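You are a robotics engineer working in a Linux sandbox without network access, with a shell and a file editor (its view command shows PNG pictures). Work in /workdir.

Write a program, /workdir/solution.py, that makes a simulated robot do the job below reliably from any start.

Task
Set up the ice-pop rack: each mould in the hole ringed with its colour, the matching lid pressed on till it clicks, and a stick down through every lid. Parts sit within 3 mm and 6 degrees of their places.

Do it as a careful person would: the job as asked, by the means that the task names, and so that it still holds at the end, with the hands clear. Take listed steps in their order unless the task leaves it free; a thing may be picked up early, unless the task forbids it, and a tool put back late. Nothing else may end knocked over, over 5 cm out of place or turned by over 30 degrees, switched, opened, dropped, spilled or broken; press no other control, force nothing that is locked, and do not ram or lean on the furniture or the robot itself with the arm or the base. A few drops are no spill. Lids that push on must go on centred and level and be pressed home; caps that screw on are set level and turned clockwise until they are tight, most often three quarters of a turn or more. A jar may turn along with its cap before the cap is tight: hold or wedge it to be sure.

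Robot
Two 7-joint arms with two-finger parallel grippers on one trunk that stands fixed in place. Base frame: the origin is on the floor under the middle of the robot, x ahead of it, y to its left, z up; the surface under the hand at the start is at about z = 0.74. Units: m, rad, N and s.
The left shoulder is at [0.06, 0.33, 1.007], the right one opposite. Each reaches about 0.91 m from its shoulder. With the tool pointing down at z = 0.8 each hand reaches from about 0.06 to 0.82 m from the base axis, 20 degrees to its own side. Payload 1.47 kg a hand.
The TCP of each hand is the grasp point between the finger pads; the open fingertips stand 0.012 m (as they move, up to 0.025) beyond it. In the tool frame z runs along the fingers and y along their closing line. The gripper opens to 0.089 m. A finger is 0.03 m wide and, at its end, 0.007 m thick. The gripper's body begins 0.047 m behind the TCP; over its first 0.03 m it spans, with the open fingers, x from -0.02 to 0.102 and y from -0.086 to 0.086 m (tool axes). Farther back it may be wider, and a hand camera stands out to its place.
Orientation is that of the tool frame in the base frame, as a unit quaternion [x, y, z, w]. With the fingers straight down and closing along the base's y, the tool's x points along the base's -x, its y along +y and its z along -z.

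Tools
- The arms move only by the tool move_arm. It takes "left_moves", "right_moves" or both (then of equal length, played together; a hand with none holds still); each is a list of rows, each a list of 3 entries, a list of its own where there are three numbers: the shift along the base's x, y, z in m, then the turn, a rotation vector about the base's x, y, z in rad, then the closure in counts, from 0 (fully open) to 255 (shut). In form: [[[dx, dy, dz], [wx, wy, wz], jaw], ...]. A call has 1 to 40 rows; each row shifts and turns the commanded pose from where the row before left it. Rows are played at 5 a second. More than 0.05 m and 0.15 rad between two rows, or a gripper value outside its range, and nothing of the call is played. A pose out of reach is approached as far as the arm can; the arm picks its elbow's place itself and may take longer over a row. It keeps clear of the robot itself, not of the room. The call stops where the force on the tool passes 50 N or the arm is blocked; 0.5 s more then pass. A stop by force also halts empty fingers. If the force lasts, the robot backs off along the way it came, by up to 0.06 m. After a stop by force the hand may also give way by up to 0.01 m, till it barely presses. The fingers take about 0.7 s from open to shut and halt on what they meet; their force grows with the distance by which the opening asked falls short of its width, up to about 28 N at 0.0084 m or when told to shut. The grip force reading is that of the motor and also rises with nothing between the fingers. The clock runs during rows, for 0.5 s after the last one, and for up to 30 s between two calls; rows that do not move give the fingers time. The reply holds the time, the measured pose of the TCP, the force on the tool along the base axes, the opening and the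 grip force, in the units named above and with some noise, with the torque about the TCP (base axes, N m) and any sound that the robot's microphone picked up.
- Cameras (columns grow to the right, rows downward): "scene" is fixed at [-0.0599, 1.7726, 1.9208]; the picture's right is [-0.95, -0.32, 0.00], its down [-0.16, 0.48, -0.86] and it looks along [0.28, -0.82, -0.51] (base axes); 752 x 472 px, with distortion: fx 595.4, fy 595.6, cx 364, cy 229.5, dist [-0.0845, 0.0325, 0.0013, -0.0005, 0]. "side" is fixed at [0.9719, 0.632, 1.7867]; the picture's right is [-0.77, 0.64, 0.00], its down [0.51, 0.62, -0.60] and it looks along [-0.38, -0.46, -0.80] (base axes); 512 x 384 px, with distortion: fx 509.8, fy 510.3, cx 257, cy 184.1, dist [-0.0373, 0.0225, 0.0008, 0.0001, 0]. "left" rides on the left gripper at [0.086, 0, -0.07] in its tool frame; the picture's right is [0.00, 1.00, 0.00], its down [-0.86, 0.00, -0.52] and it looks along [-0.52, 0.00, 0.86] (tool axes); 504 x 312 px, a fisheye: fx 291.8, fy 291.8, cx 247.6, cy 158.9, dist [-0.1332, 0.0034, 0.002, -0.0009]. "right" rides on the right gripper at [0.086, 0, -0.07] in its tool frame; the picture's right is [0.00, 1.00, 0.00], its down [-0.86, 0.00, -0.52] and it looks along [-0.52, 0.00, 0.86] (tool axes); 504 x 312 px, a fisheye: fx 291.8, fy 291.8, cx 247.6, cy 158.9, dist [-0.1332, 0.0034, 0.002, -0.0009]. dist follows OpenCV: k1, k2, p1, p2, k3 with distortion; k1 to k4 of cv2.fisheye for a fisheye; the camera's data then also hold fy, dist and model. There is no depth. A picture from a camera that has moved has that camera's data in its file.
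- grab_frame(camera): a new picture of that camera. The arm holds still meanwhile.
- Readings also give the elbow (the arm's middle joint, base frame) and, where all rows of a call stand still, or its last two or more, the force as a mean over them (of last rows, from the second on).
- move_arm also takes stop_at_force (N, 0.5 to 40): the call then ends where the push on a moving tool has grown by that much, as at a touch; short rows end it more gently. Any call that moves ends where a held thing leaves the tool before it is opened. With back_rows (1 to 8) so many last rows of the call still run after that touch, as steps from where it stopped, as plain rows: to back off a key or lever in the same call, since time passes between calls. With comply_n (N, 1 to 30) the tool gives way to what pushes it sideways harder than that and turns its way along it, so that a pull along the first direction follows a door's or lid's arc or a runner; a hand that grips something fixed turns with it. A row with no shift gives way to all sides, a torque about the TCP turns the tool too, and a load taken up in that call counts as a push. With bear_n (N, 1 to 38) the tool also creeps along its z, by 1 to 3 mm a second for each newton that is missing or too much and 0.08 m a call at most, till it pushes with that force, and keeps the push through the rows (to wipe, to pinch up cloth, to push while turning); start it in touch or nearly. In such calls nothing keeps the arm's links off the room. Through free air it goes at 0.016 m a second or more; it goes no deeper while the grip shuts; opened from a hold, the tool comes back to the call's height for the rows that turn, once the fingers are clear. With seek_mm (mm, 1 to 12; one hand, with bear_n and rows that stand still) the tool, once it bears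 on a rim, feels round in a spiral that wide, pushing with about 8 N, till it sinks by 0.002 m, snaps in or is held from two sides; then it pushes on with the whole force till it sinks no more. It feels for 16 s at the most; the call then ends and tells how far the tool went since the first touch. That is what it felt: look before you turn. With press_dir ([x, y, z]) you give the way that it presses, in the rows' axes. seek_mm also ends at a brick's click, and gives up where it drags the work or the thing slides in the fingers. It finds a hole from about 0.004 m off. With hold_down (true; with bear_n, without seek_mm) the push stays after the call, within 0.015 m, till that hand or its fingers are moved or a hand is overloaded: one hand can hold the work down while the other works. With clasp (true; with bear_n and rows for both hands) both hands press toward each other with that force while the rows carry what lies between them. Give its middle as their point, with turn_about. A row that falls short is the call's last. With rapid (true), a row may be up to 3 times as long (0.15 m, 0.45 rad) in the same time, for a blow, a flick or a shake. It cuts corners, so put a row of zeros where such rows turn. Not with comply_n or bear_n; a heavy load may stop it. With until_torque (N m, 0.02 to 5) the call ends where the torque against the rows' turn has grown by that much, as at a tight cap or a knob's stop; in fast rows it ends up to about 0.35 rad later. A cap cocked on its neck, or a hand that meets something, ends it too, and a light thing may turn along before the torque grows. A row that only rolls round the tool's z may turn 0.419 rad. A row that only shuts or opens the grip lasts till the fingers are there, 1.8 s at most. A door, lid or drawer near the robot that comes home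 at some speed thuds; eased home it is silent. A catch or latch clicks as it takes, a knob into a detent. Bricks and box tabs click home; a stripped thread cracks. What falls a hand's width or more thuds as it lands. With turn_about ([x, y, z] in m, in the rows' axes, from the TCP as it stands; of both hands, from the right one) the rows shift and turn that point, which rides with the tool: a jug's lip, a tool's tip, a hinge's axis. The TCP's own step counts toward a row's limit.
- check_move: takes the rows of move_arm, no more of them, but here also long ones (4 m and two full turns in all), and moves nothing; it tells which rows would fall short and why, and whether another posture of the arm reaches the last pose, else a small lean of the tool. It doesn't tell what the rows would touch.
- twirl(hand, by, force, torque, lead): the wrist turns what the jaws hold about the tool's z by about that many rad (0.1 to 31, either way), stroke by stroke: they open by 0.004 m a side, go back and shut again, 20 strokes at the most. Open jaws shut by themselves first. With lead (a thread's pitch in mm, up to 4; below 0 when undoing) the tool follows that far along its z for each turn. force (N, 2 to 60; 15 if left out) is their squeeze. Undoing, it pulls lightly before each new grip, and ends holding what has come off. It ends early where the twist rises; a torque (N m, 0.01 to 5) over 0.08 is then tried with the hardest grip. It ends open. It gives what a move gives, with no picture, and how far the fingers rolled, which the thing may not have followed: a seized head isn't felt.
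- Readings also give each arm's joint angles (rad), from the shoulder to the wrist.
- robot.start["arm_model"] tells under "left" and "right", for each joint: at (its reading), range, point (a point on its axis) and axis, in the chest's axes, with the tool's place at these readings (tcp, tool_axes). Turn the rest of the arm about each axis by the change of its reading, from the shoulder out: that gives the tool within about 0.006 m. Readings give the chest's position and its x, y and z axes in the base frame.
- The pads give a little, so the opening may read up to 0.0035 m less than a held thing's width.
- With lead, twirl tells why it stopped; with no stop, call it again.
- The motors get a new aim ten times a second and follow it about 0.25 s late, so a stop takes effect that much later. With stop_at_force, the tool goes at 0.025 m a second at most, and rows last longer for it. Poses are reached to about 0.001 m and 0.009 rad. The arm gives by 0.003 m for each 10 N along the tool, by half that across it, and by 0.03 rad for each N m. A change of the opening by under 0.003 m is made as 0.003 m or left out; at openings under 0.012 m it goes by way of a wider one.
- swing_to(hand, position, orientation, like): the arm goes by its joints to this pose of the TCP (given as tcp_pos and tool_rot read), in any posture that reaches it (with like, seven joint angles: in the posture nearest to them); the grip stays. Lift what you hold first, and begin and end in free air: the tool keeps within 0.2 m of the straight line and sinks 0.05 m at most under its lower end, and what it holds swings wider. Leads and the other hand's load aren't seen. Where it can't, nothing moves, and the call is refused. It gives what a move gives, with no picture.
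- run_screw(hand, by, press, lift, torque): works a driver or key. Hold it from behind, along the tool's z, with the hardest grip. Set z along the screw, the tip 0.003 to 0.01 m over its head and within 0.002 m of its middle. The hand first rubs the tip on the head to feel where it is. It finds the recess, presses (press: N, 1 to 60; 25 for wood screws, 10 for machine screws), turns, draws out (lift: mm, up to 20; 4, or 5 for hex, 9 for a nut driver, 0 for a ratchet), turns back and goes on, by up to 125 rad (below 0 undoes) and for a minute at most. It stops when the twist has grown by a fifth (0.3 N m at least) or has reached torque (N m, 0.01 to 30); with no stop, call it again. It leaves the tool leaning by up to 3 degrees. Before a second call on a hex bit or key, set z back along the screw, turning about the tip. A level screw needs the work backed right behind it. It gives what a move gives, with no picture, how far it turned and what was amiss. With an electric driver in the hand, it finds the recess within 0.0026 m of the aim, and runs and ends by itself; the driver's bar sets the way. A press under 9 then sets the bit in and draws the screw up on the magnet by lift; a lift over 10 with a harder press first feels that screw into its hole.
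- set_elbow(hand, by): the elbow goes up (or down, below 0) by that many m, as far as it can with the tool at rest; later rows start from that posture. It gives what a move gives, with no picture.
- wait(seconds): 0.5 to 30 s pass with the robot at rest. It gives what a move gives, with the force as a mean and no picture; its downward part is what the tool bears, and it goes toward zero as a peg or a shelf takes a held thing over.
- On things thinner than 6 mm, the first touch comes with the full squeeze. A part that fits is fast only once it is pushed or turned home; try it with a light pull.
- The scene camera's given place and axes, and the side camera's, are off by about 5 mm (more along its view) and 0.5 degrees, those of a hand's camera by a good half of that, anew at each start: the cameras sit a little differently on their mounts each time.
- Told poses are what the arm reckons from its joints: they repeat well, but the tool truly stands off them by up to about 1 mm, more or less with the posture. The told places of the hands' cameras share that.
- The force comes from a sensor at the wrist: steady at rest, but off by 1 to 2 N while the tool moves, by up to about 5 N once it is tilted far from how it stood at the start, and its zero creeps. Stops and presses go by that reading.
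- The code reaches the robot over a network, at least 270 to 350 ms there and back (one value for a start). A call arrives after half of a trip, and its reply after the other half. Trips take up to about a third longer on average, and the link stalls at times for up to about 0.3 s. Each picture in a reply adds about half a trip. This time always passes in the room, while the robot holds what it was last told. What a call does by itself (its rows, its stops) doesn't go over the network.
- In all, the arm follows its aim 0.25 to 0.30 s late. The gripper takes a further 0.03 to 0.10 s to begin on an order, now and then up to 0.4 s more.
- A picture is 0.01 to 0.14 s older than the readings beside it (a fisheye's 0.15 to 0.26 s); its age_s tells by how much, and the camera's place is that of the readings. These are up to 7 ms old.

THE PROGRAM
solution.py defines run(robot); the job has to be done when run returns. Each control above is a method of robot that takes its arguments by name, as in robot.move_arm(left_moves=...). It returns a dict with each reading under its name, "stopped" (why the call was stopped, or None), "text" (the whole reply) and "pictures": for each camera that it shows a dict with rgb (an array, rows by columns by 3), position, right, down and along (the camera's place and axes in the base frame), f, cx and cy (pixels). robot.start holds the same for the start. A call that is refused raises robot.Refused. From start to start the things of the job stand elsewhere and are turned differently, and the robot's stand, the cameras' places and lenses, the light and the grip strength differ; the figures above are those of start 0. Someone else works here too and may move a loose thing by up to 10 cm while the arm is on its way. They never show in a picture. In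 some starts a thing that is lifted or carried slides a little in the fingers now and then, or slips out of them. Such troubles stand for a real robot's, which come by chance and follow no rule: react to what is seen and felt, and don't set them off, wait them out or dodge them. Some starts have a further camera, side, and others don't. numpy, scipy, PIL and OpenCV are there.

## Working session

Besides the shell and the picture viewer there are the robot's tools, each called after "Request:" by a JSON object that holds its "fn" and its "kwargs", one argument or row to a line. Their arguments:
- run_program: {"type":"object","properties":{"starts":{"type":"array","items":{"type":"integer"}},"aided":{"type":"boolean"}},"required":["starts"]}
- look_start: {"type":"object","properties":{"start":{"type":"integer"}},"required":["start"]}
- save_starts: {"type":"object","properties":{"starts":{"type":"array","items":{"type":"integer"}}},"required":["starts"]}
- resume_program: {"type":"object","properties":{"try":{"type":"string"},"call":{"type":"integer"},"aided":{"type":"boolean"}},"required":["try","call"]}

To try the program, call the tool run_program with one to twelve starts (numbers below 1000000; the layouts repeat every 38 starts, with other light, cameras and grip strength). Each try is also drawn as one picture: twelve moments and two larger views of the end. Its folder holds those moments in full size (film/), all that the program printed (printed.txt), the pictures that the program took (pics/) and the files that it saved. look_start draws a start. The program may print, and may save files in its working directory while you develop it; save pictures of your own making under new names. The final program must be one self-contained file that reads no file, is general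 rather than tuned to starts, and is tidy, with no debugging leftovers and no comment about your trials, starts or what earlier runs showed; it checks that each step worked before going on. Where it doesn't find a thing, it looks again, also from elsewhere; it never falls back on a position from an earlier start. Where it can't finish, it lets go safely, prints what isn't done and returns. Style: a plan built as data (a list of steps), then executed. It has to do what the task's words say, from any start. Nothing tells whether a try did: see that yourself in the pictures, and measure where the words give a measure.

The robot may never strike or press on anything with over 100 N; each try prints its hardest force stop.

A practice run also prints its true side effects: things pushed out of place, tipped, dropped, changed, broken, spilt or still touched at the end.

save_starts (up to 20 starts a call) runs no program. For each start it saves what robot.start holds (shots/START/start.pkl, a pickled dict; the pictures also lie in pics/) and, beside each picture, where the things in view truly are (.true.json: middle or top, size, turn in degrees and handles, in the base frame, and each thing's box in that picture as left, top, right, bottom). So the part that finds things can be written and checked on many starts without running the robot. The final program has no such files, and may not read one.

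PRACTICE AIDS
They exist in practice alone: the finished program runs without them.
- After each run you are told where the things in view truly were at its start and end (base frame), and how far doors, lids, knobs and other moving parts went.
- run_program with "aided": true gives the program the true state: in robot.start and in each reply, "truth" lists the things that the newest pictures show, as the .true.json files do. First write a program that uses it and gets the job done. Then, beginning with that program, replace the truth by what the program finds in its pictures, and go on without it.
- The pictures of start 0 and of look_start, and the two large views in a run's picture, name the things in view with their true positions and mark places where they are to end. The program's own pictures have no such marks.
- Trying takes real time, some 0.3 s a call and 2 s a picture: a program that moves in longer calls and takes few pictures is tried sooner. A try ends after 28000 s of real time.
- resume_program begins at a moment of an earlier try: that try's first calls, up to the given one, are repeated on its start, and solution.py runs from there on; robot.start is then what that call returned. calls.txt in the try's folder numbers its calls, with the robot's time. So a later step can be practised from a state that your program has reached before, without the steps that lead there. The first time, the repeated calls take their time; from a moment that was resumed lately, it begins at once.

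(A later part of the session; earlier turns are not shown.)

```bash
cd /workdir && wc src/*.py && sed -n 1,400p src/70_job.py
```

```text
    26    102    710 src/00_head.py
   191    878   6995 src/10_geom.py
   219   1207  10615 src/15_arm.py
   155    935   7152 src/20_models.py
   121    651   6035 src/30_view.py
   154   1032   8525 src/35_fit.py
   231   1559  12885 src/38_search.py
   189   1099   9575 src/50_scene.py
   280   2059  15688 src/60_plan.py
   461   2382  22221 src/70_job.py
  2027  11904 100401 total
# ----------------------------------------------------------------- moving about and looking

# Where the left hand looks from (x, y, yaw in degrees); the right hand mirrors it.
LOOKOUTS = [(0.58, 0.17, 35), (0.56, 0.15, 125), (0.58, 0.15, 215), (0.54, 0.17, 295)]
FURTHER_LOOKOUTS = [(0.5, 0.42, 90), (0.62, 0.45, 190), (0.42, 0.2, 240), (0.68, 0.3, 315)]
CLEAR_HEIGHT = TABLE + 0.145


def close_up(point, yaw):
    return tool_pose((*point[:2], CLEAR_HEIGHT + 0.04), yaw) @ rigid(shift=(0.04, 0, 0))


class Crew:
    """The two arms, of which one works over the table while the other waits at its side."""

    def __init__(self, robot):
        self.scene = Scene(robot)
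        self.first_views = [View(robot.start["pictures"][arm.side], arm) for arm in self.scene.arms]

    def kept_clear(self, arm, pose):
        """The pose, drawn toward the shoulder till the hand can turn there without touching anything tall."""
        for _ in range(8):
            if pose[0, 3] > 0.6 and self.scene.room_at(pose[:3, 3]) < 0.13:
                pose = shifted(pose, 0.02 * unit((arm.shoulder - pose[:3, 3]) * (1, 1, 0)))
        return pose

    def travel(self, arm, target, jaw=None, cramped=False):
        """Goes up, across above everything on the table, and down to the target; by touch if it is cramped there."""
        points = np.vstack([finger_points(SHUT), body_points(OPEN)])
        if arm.load:
            points = np.vstack([points, carry(arm.hold, arm.load.shape.corners)])
        hang = max(-(points @ pose[2, :3]).min() for pose in (arm.pose, target))
        ends = [raised(pose, max(0, CLEAR_HEIGHT + max(hang, 0.04) - pose[2, 3])) for pose in (arm.pose, target)]
        arm.parked = False
        if jaw is not None:
            arm.go(ends[0])
            arm.jaw = jaw
        way = [ends[0], self.kept_clear(arm, ends[0]), self.kept_clear(arm, ends[1]), ends[1]]
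        with contextlib.suppress(Stall):
            arm.go(*way)
        if abs(arm.joints[0]) > MAX_SHOULDER_TURN and arm.other.parked:
            arm.unwind(target[:3, 3])
        arm.raise_elbow()
        arm.go(*way[2:])
        arm.descend(target, cramped)

    def park(self, arm):
        if not arm.parked:
            point = np.array([0.38, 0.52 * arm.sign, HIGH])
            self.travel(arm, tool_pose(point, arm.bearing(point) + np.clip(arm.roll, 1.6, 4.7)))
            arm.parked = True

    def post_watch(self, arm):
        """Brings the other hand to where it sees the held part from the side, as squarely as it can."""
        other, places = arm.other, []
        for azimuth, askance in itertools.product(np.radians(np.arange(30, 181, 15)) * other.sign, (0, -0.6, 0.6)):
            side = np.array([np.cos(azimuth), np.sin(azimuth), 0.0])
            pose = tool_pose((0, 0, 0), azimuth + np.pi + askance, 0.5)
            pose = shifted(pose, arm.load.middle + 0.31 * side + 0.17 * UP - carry(pose, other.mount[:3, 3]))
            hands = carry(pose, body_points(OPEN)), carry(arm.pose, body_points(arm.opening))
            if other.reaches(pose) and self.scene.room_at(hands[0]).min() > 0.03 and cdist(*hands).min() > 0.07:
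                places.append((abs(side @ arm.pose[:3, 1]) + 0.4 * abs(side[1]) - 0.1 * abs(askance), pose))
        for _, pose in sorted(places, key=lambda place: -place[0]):
            if other.can_go(pose):
                with contextlib.suppress(Setback):
                    self.travel(other, pose, OPEN)
                return

    def look_from(self, arm, poses):
        """Views from poses that are given in the order of their yaw."""
        self.park(arm.other)
        views = []
        for pose in sorted(poses, key=lambda pose: arm.posture(pose).roll, reverse=bool(arm.roll > np.pi)):
            with contextlib.suppress(Stall):
                self.travel(arm, arm.drawn_in(self.kept_clear(arm, pose)), OPEN)
            views.append(self.scene.look(arm))
        return views

    def look_round(self, lookouts):
        return [view for arm in sorted(self.scene.arms, key=lambda arm: arm.parked) for view in self.look_from(
            arm, [tool_pose((x, y * arm.sign, HIGH), np.radians(yaw * arm.sign)) for x, y, yaw in lookouts])]

    def nearer_arm(self, point):
        return min(self.scene.arms, key=lambda arm: norm(point - arm.shoulder) + 0.05 * arm.parked)

    def look_at(self, point):
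        """Close views of the point from three sides."""
        arm = self.nearer_arm(point)
        return self.look_from(arm, [close_up(point, arm.bearing(point) + roll) for roll in np.radians([70, 180, 290])])

    def look_into(self, place):
        """A close view of a place in the rack from a new side, aslant so that a stick shows its face and its lean."""
        arm = self.nearer_arm(place[:3, 3])
        poses = np.array([close_up(place[:3, 3], yaw_of(place) + yaw) for yaw in np.radians([45, 135, 225, 315])])
        stretch, roll = arm.posture(poses)[:2]
        effort = 40 * np.maximum(stretch, MAX_STRETCH) + abs(roll - arm.roll) + 9 * (abs(roll - np.pi) > 2.4)
        effort += [9 * arm.is_at(arm.drawn_in(self.kept_clear(arm, pose)), 0.005) for pose in poses]
        return self.look_from(arm, [poses[effort.argmin()]])

    def confirm(self, part, colour, views=()):
        """Checks that the part sits in that hole, if need be from close by; if it does not, it counts as lost."""
        scene = self.scene
        place = scene.place_of(part.kind, colour)
        if views and scene.sits(part, colour, views) or scene.sits(part, colour, self.look_into(place)):
            scene.seated[part] = colour
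        else:
            scene.seated.pop(part, None)
            part.lose()
        return part in scene.seated

    def inspect(self, colour):
        """Checks from close by that what went last into that hole is still in place."""
        part = self.scene.topmost().get(colour)
        if part:
            self.confirm(part, colour)

    def hunt(self, part, views):
        """Looks for a part however it may lie, first where it was lost, and checks each find from close by."""
        scene, spot = self.scene, part.lost_at
        for colour in scene.open_lids() if part.kind == "stick" and spot is not None else ():
            near = norm((scene.lids[colour].middle - spot)[:2]) < 0.07
            if near and self.confirm(part, colour) and self.confirm(part, colour):
                return
        decoys, fits = [], [(PLAUSIBLE, None)]
        for _ in range(4):
            if spot is None:
                _, part.pose = search(scene.clues(views, part, decoys), part, anyhow=True, near=part.lost_at)
                if part.pose is None:
                    break
                spot = part.middle
                decoys.append(part.ghost(part.pose))
            close = scene.clues(self.look_at(spot), part)
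            _, part.pose = search(close, part, anyhow=True, near=spot, elsewhere=0.0)
            if part.pose is not None:
                fits.append(polish(close, part))
                decoys.append(part.ghost(fits[-1][1]))
                if fits[-1][0] > BEYOND_DOUBT:
                    break
            views, spot = views + close.views, None
        part.pose = max(fits, key=lambda fit: fit[0])[1]

    def survey(self):
        """Brings the scene up to date, going to further places while something is missing."""
        scene, views, self.first_views = self.scene, self.first_views, []
        for lookouts in LOOKOUTS, FURTHER_LOOKOUTS:
            views += self.look_round(lookouts)
            if scene.rack.pose is None:
                scene.first_sight(views)
            elif lookouts is LOOKOUTS:
                scene.take_stock(views)
            for part in scene.parts:
                if part.pose is None and scene.rack.pose is not None:
                    self.hunt(part, views)
            for colour, part in scene.topmost().items():
                if part.kind != "stick" and not scene.covered(part) and not self.confirm(part, colour, views):
                    self.hunt(part, views)
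            if all(part.pose is not None for part in scene.parts):
                break
        if scene.rack.pose is None:
            raise Setback("the rack is nowhere to be seen")
        scene.map_room(views)


# ----------------------------------------------------------------- handling

HOVER, LAST_LOOK, AIM_HEIGHT = 0.075, 0.03, 0.013
ENTRY = {"mould": 0.05, "lid": 0.01, "stick": 0.081}
LID_TOP, PRESS_OPENING = 0.012, 0.041
SLIDES = list(itertools.product((0, -1, 1, -2, 2), (0, -2, 2)))
ATTEMPTS = 7


def held_spread(arm, scale):
    """The ways that a part can sit differently between the pads; the scale widens those in which it can slide."""
    part, none = arm.load, np.zeros(3)
    closing, axis = arm.pose[:3, 1], part.pose[:3, 2]
    across = np.cross(closing, axis)
    lever = part.middle - carry(arm.pose, (0, 0, 0.015))
    turns = [0.01 * scale * closing, 0.006 * across, (0.04 if part.kind == "lid" else 0.005) * axis]
    shifts = [0.0003 * scale * axis, (0.0006 + 0.0002 * scale) * across, 0.0005 * closing]
    return np.array([np.r_[turn, np.cross(turn, lever)] for turn in turns] + [np.r_[none, s] for s in shifts]).T


class Job(Crew):
    def __init__(self, robot):
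        super().__init__(robot)
        self.fresh, self.silent_lids = False, collections.Counter()

    def locate(self, arm, part):
        """Checks in a new picture that the part and its neighbours are where they were, and fits it anew."""
        scene, view, expected = self.scene, self.scene.look(arm), part.pose
        stand = scene.stand_of(part) if part.kind == "stick" else None
        there = scene.track(stand, [view]) if stand else refine([view], part, scene.things(), any_spin=True) > FOUND / 2
        if not there:
            part.lose()
            raise Setback(f"the {part} is not where it was")
        if part.apart(expected) > 0.015:
            raise Setback(f"the {part} lies otherwise than it seemed")
        moved = None if self.fresh else scene.moved_part(view)
        if moved:
            raise Setback(f"the {moved} is not where it was")

    def follow(self, part):
        """Looks where a part has got to that was drawn along or tipped over."""
        part.lose()
        self.hunt(part, [])
        if part.pose is None:
            raise Setback(f"the {part} is not where it was left")

    def drag(self, plan):
        """Draws a lying stick away from what hems it in."""
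        arm, stick = plan.arm, plan.part
        to_tool = inverse(stick.pose) @ plan.tool
        self.park(arm.other)
        arm.misses.append(plan.tool)
        self.travel(arm, raised(plan.tool, HOVER), SHUT, plan.cost > CRAMPED)
        self.locate(arm, stick)
        arm.feel(raised(stick.pose @ to_tool, 0.006), 3.0)
        arm.feel(raised(stick.pose @ to_tool, -0.006), 3.0, 0.002)
        arm.play(arm.path([shifted(arm.pose, plan.shift)], 0.005), bear_n=5, press_dir=[0, 0, -1])
        arm.go(raised(arm.pose, HOVER), stride=0.025)
        stick.pose = shifted(stick.pose, plan.shift)
        self.follow(stick)

    def pick(self, route):
        arm, part, grip = route.arm, route.part, route.grip
        to_tool = inverse(route.hold)
        self.park(arm.other)
        arm.misses.append(part.pose @ to_tool)
        self.travel(arm, raised(part.pose @ to_tool, HOVER), grip.opening, route.cost > CRAMPED)
        self.locate(arm, part)
        arm.descend(raised(part.pose @ to_tool, LAST_LOOK), route.cost > CRAMPED)
        self.locate(arm, part)
        if grip.skims:
            arm.feel(raised(part.pose @ to_tool, 0.005), 3.0)
            left = arm.feel(raised(part.pose @ to_tool, -0.008), 2.0, 0.001) - 0.008
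        else:
            left = arm.feel(part.pose @ to_tool, 4.0, 0.006)
        if left > 0.004:
            raise Setback(f"the fingers met something on their way to the {part}")
        arm.set_jaw(max(grip.width - 0.003, SHUT) if grip.skims else SHUT)
        if abs(arm.opening - grip.width) > 0.0035 or arm.opening < arm.jaw + 0.0008:
            raise Setback(f"the fingers did not close on the {part}")
        astray = np.eye(4) if grip.skims and left > -0.005 else inverse(arm.pose) @ part.pose @ to_tool
        arm.hold = rigid(turn_of(astray) * (0, 1, 0), astray[:3, 3] * (1, 0, 1)) @ route.hold
        route.start, arm.load, arm.grasp = part.pose, part, arm.opening
        arm.go(*(shifted(arm.pose, shift) for shift in way_up(self.scene, part) if shift.any()), stride=0.02)
        arm.jaw = SHUT
        arm.misses.pop()

    def check_load(self, arm, views):
        """Finds how the part sits in the fingers now; a slide has to show clearly, and a stick's from the side."""
        part, others, expected, middle = arm.load, self.scene.things(), arm.load.pose, arm.load.middle
        if arm.opening < arm.grasp - 0.0025:
            raise Setback(f"the {part} has slid from between the pads")
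        wide = held_spread(arm, 10)
        adjust(views, {part: held_spread(arm, 1)}, others)
        fits = [(edge_support(views, part, others) + 0.04, part.pose)]
        for turn, shift in SLIDES if part.kind != "stick" or len(views) > 1 else ():
            part.pose = twisted(expected, turn * wide[:, 0] + shift * wide[:, 3], middle)
            snap(views[-1:], part, others, wide * (0.3, 1, 1, 1, 1, 1), reach=24)
            snap(views[-1:], part, others, held_spread(arm, 4))
            adjust(views, {part: held_spread(arm, 4)}, others)
            if part.apart(expected) > 0.002:
                fits.append((edge_support(views, part, others) - 4 * part.apart(expected), part.pose))
        part.pose = max(fits, key=lambda fit: fit[0])[1]
        arm.hold = inverse(arm.pose) @ part.pose

    def aim(self, arm, in_rack):
        """Brings the held part just above its place, going by pictures of both; gives the tool's pose at that place."""
        part = arm.load
        for _ in range(4):
            before = part.pose
            self.check_load(arm, self.scene.rack_views(arm))
            target = self.scene.rack.pose @ in_rack @ inverse(arm.hold)
            arm.go(raised(target, ENTRY[part.kind] + AIM_HEIGHT), stride=0.015)
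            if part.apart(before) < 0.003:
                break
        return target

    def lower_mould(self, arm, target):
        arm.settle(raised(target, ENTRY["mould"] + 0.005))
        return arm.feel(raised(target, 0.0005), 4.0) < 0.012

    def lower_lid(self, arm, target):
        arm.settle(raised(target, ENTRY["lid"] + 0.002))
        if arm.feel(target, 3.0, 0.002) > 0.0045:
            arm.seek()
        return arm.pose[2, 3] - target[2, 3] < 0.0045 and norm((target - arm.pose)[:2, 3]) < 0.005

    def lower_stick(self, arm, target):
        arm.settle(raised(target, ENTRY["stick"] + 0.004))
        return arm.feel(raised(target, 0.001), 2.5, 0.004) < 0.012

    def press_home(self, arm, lid, tilt):
        """Presses on the lid's ring with both fingertips, harder and harder, till it clicks; upright if it can."""
        seat = level(*self.scene.place_of("lid", lid.colour)[:3, 3], yaw_of(arm.pose @ rigid((0, tilt - np.pi, 0))))
        poses = [seat @ fingers_at((0, LID_TOP), share * tilt, PRESS_OPENING) for share in (0, 0.5, 1)]
        on_top = next((pose for pose in poses if arm.reaches(raised(pose, HOVER))), poses[-1])
        arm.go(raised(on_top, 0.012), stride=0.025)
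        arm.set_jaw(PRESS_OPENING)
        arm.feel(raised(on_top, -0.004), 3.0, 0.003)
        for force in 18, 30, 40:
            if not arm.clicked:
                arm.feel(raised(arm.pose, -0.025), force, 0.001)

    def let_go(self, arm, opening):
        arm.load = None
        arm.set_jaw(opening)

    def put(self, route):
        """Brings the held part into the rack, lets go of it and checks that it sits."""
        scene, arm, part = self.scene, route.arm, route.part
        lower = {"mould": self.lower_mould, "lid": self.lower_lid, "stick": self.lower_stick}[part.kind]
        in_rack, arm.heard = inverse(scene.rack.pose) @ route.goal, ""
        arm.misses.append(route.goal @ inverse(arm.hold))
        self.travel(arm, raised(route.goal @ inverse(arm.hold), ENTRY[part.kind] + AIM_HEIGHT))
        for _ in range(3):
            if part.kind == "stick":
                self.post_watch(arm)
            target = self.aim(arm, in_rack)
            self.park(arm.other)
            if lower(arm, target):
                break
            arm.go(raised(target, ENTRY[part.kind] + AIM_HEIGHT), stride=0.025)
        else:
            raise Setback(f"the {part} does not go into its place")
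        self.let_go(arm, route.grip.opening)
        if part.kind == "lid" and not arm.clicked:
            self.press_home(arm, part, route.grip.tilt)
        arm.go(raised(arm.pose, HOVER), stride=0.025)
        if part.kind == "lid" and not arm.clicked:
            self.silent_lids[part] += 1
            if self.silent_lids[part] < 3:
                raise Setback(f"the {part} did not click")
        else:
            self.silent_lids.pop(part, None)
        if not self.confirm(part, route.colour, () if part.kind == "stick" else scene.rack_views(arm)):
            raise Setback(f"the {part} does not sit at its place")
        arm.misses.pop()

    def set_down(self, route, pose):
        """Lowers the held part to the pose on or just over the table, and lets go of it there."""
        arm, part = route.arm, route.part
        height = max(lift_height(self.scene, part, pose), 0.05)
        self.park(arm.other)
        self.travel(arm, raised(pose @ inverse(arm.hold), height))
        self.check_load(arm, [self.scene.look(arm)])
        target = pose @ inverse(arm.hold)
        arm.settle(raised(target, height))
        early = arm.feel(raised(target, 0.004), 3.0) > 0.006
        if not early:
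            arm.feel(raised(target, -0.003), 2.5, 0.002)
        self.let_go(arm, route.grip.opening)
        part.pose = pose
        arm.go(raised(arm.pose, HOVER), stride=0.025)
        if early:
            part.lose()
            raise Setback(f"the {part} sat askew in the fingers")
        if part.heights[0] > TABLE + TIP_HEIGHT / 2:
            self.follow(part)

    def next_plan(self, kind, colour):
        scene = self.scene
        if kind != "stick":
            part = (scene.moulds if kind == "mould" else scene.lids)[colour]
            return plan_carry(scene, part, [colour]) if part.pose is not None else None
        colours = scene.open_lids()
        sticks = [stick for stick in scene.sticks if stick.pose is not None and stick not in scene.seated]
        strays = [stick for stick in sticks if not scene.stand_of(stick) and stick.tries < ATTEMPTS]
        if strays:
            return plan_carry(scene, strays[0], colours)
        return plan_carry(scene, choose_stick(scene, sticks, colours, colour), [colour]) if sticks else None

    def carry_out(self, plan):
        if isinstance(plan, Drag):
            self.drag(plan)
            return
        self.pick(plan)
        if plan.colour:
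            self.put(plan)
        else:
            self.set_down(plan, plan.goal)

    def release(self, arm, opening=SHUT):
        """Lowers what the hand still holds till it touches, and opens the fingers a little."""
        with contextlib.suppress(Setback):
            if arm.load:
                arm.feel(raised(arm.pose, TABLE - 0.003 - arm.load.heights[0]))
                arm.load.lose()
        self.let_go(arm, np.clip(arm.opening + 0.012, opening, OPEN))

    def recover(self, plan):
        """Lays down what is still held, draws the hand up and looks at everything again."""
        if isinstance(plan, Route):
            for pose in (plan.way_out(self.scene), plan.start) if plan.arm.load else ():
                with contextlib.suppress(Setback):
                    if plan.arm.load:
                        self.set_down(plan, pose)
            self.release(plan.arm, plan.grip.opening)
```

```bash
cd /workdir && sed -n 400,461p src/70_job.py; grep -n "" runs/038_start144/log.txt | grep -i -n "stick" | cut -c1-220 | head -80
```

```text
            self.release(plan.arm, plan.grip.opening)
        self.survey()
        self.fresh = True

    def fit(self, kind, colour):
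        """Works on one step of the plan till it is done or has gone wrong too often, sooner if there is no room."""
        scene, setbacks = self.scene, 0
        below = {"lid": "mould", "stick": "lid"}.get(kind)
        for _ in range(3 * ATTEMPTS):
            if scene.has(kind, colour) or below and not scene.has(below, colour) or setbacks >= ATTEMPTS:
                return
            plan = None
            try:
                plan = self.next_plan(kind, colour)
                if plan is None:
                    return
                self.carry_out(plan)
                self.fresh = False
            except Setback as why:
                print(f"{colour} {kind}: {why}; looking again")
                weight = 3 if plan and plan.cost > HEMMED_IN else 1
                setbacks += weight
                if plan:
                    plan.part.tries += weight
                self.recover(plan)

    def stand_down(self):
        """Leaves nothing in the hands, and the hands clear of the table."""
        for arm in self.scene.arms:
            with contextlib.suppress(Setback):
                if arm.load:
                    self.release(arm)
                self.park(arm)


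# ----------------------------------------------------------------- the plan

ROUNDS = 3
KINDS = ("mould", "lid", "stick")

# Each kind is gone through twice, since a part may be hemmed in till another has been taken away.
PLAN = [("survey",),
        *(("fit", kind, colour) for kind in KINDS for colour in 2 * list(HOLES)),
        *(("inspect", colour) for colour in HOLES)]


def run(robot):
    job = Job(robot)
    for _ in range(ROUNDS):
        try:
            for name, *arguments in PLAN:
                getattr(job, name)(*arguments)
        except Setback as why:
            print(f"interrupted: {why}")
        job.stand_down()
        undone = [placing for placing in itertools.product(KINDS, HOLES) if not job.scene.has(*placing)]
        if not undone:
            break
    for kind, colour in undone:
        print(f"not done: the {kind} for the {colour} hole is not in place")
    for lid in job.silent_lids:
        print(f"not sure: no click was heard from the {lid}")
24:24:    refine wood stick 0.79 (e 0.93) [721.7 174.  807. ] yaw -96.2 lean 0.9 moved [-0.5  1.2  0.8] 
25:25:    refine wood stick 0.84 (e 0.94) [721.9 139.8 806.7] yaw -95.4 lean 1.3 moved [-0.6  1.   0.3] 
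26:26:    refine wood stick 0.84 (e 0.92) [721.9 105.6 807.4] yaw -95.9 lean 1.1 moved [-0.9  0.9  0.9] 
27:27:    refine wood stick 0.71 (e 0.88) [ 723.4 -430.8  807.2] yaw 89.0 lean 0.9 moved [-0.3  0.9  0.8] 
28:28:    refine wood stick 0.70 (e 0.81) [ 723.8 -396.9  806.6] yaw 85.7 lean 1.1 moved [0.3 0.9 0.2] 
29:29:    refine wood stick 0.77 (e 0.83) [ 724.  -362.8  806.5] yaw 85.9 lean 1.4 moved [0.6 1.  0.1] 
57:57:    refine wood stick 0.80 (e 0.93) [720.8 173.8 807.6] yaw -97.0 lean 1.0 moved [-0.9  1.1  0.9] 
58:58:    refine wood stick 0.85 (e 0.94) [720.8 139.6 807.8] yaw -95.0 lean 1.1 moved [-1.  1.  1.] 
59:59:    refine wood stick 0.85 (e 0.93) [721.2 105.7 807.7] yaw -95.6 lean 1.1 moved [-0.7  1.1  0.8] 
60:60:    refine wood stick 0.71 (e 0.86) [ 723.8 -430.5  807.2] yaw 91.5 lean 1.4 moved [0.2 0.8 0.8] 
61:61:    refine wood stick 0.70 (e 0.81) [ 724.1 -396.5  806.7] yaw 85.8 lean 1.4 moved [0.4 0.9 0.4] 
62:62:    refine wood stick 0.78 (e 0.85) [ 724.  -362.3  806.2] yaw 84.8 lean 1.0 moved [ 0.3  1.1 -0. ] 
258:258:    refine wood stick 0.78 (e 0.91) [720.1 173.2 807.9] yaw -95.7 lean 1.4 moved [-1.2  0.5  0.7] 
259:259:    refine wood stick 0.81 (e 0.93) [720.4 139.4 808.3] yaw -96.1 lean 1.5 moved [-1.1  0.6  1.1] 
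260:260:    refine wood stick 0.86 (e 0.95) [720.8 105.6 807.9] yaw -94.2 lean 1.2 moved [-0.9  0.9  0.5] 
261:261:    refine wood stick 0.69 (e 0.80) [ 722.8 -428.1  807.1] yaw 91.4 lean 1.7 moved [-0.8  2.   0.2] 
262:262:    refine wood stick 0.65 (e 0.76) [ 724.5 -396.   806.4] yaw 82.1 lean 1.1 moved [ 1.   0.2 -0.5] 
263:263:    refine wood stick 0.72 (e 0.80) [ 724.6 -362.2  805.5] yaw 90.3 lean 0.9 moved [ 1.1 -0.  -1.3] 
512:512:PICK wood stick [ 723.5 -430.2  806.9] yaw 90.0 lean 0.1 by right lean -0>+0 w 0.002 cost 0.4 to green
523:523:PUT wood stick
532:532:    load wood stick slid 0.3 [ 719.3 -221.4  905.3] yaw -80.3 lean 0.1 
542:542:    shows_stick True
543:543:PICK wood stick [ 722.8 -397.9  806.5] yaw 90.2 lean 0.1 by right lean -0>+0 w 0.002 cost 0.3 to yellow
553:553:PUT wood stick
562:562:    load wood stick slid 0.3 [ 706.  -143.4  903.4] yaw -79.1 lean 0.2 
572:572:    shows_stick True
573:573:PICK wood stick [721.7 104.8 807.4] yaw -89.7 lean 0.2 by left lean -27>-27 w 0.002 cost 1.4 to red
584:584:PUT wood stick
594:594:    load wood stick slid 5.4 [691.2 -59.6 904.7] yaw -78.3 lean 1.8 
605:605:    shows_stick True
606:606:PICK wood stick [ 722.4 -363.8  806.7] yaw 90.5 lean 0.2 by right lean +0>+0 w 0.002 cost 0.4 to orange
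616:616:PUT wood stick
625:625:    load wood stick slid 3.4 [ 638.9 -235.7  904.3] yaw 99.8 lean 1.8 
630:630:    load wood stick slid 0.3 [ 641.7 -236.7  903.5] yaw 100.4 lean 0.5 
642:642:    shows_stick True
643:643:PICK wood stick [721.5 138.1 806.7] yaw -89.9 lean 0.2 by left lean -18>-18 w 0.002 cost 0.7 to white
654:654:PUT wood stick
663:663:    load wood stick slid 5.3 [ 627.3 -154.8  900.4] yaw -76.3 lean 1.6 
668:668:    load wood stick slid 0.9 [ 619.5 -152.4  903.7] yaw -76.1 lean 0.6 
673:673:    load wood stick slid 1.1 [ 622.7 -157.3  903.6] yaw -76.7 lean 0.7 
678:678:    load wood stick slid 0.2 [ 619.8 -153.8  904.2] yaw -76.6 lean 0.1 
691:691:    load wood stick slid 0.5 [ 620.  -154.8  904.7] yaw -76.7 lean 0.1 
704:704:    load wood stick slid 1.1 [ 621.1 -153.8  903.7] yaw -76.2 lean 0.6 
711:711:!! SETBACK the wood stick does not go into its place
712:712:PRINT white stick: the wood stick does not go into its place; looking again
713:713:SETDOWN wood stick
717:717:    load wood stick slid 1.6 [480.3 119.8 824.9] yaw -39.8 lean 53.5 
749:749:    refine wood stick 0.76 (e 0.91) [720.4 173.4 808.1] yaw -95.2 lean 1.4 moved [-1.   0.9  0.6] 
750:750:    refine wood stick 0.10 (e 0.39) [720.2 139.4 806. ] yaw -90.6 lean 4.8 moved [-1.5  0.9 -1.4] 
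751:751:    refine wood stick 0.11 (e 0.38) [720.8 105.7 806.2] yaw -88.5 lean 3.7 moved [-1.1  1.2 -1.1] 
752:752:    refine wood stick 0.05 (e 0.31) [ 722.  -430.5  806.1] yaw 86.2 lean 2.3 moved [-1.3  0.4 -1.2] 
753:753:    refine wood stick 0.06 (e 0.27) [ 722.6 -397.   808.7] yaw 91.0 lean 3.0 moved [-0.7 -0.2  1.3] 
754:754:    refine wood stick 0.08 (e 0.38) [ 724.7 -363.1  808.6] yaw 89.9 lean 0.7 moved [ 1.3 -0.3  1.2] 
755:755:HUNT wood stick
763:763:    search wood stick 0.68 [487.5 111.2 745.6] yaw 133.9 lean 90.1 
764:764:    polish wood stick 0.69 [487.3 111.2 745.4] yaw -177.5 lean 90.0 
768:768:PICK wood stick [487.3 111.2 745.4] yaw 140.8 lean 90.0 by left lean +27>-63 w 0.002 skim cost 9.2 to purple
772:772:    refine wood stick 0.73 (e 0.86) [487.  111.4 745.4] yaw 143.7 lean 90.0 moved [-0.4  0.1 -0. ] 
775:775:    refine wood stick 0.74 (e 0.82) [487.4 111.  745.4] yaw 130.8 lean 90.0 moved [ 0.4 -0.3 -0. ] 
780:780:PUT wood stick
790:790:    load wood stick slid 4.5 [612.1 -76.4 912.9] yaw -79.3 lean 179.9 
804:804:    load wood stick slid 3.9 [609.  -82.5 916.4] yaw -79.6 lean 178.5 
815:815:    shows_stick True
816:816:PICK wood stick [721.5 172.5 807.5] yaw -89.6 lean 0.1 by left lean +18>+18 w 0.002 cost 2.2 to white
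827:827:PUT wood stick
836:836:    load wood stick slid 4.8 [ 624.2 -156.8  901.1] yaw -77.2 lean 1.9 
841:841:    load wood stick slid 0.2 [ 622.  -156.2  903.7] yaw -76.8 lean 0.4 
852:852:    shows_stick True
856:856:    shows_stick True
860:860:    shows_stick True
864:864:    shows_stick True
868:868:    shows_stick True
872:872:    shows_stick True
876:876:    shows_stick True
```

```bash
cd /workdir && cmp final.py solution.py && grep -n "open(\|pickle\|import os\|truth" solution.py; md5sum solution.py; cp solution.py old/final_039.py
```

```text
2c20747e18b061bbe151a6bd8dd5afeb  solution.py
```

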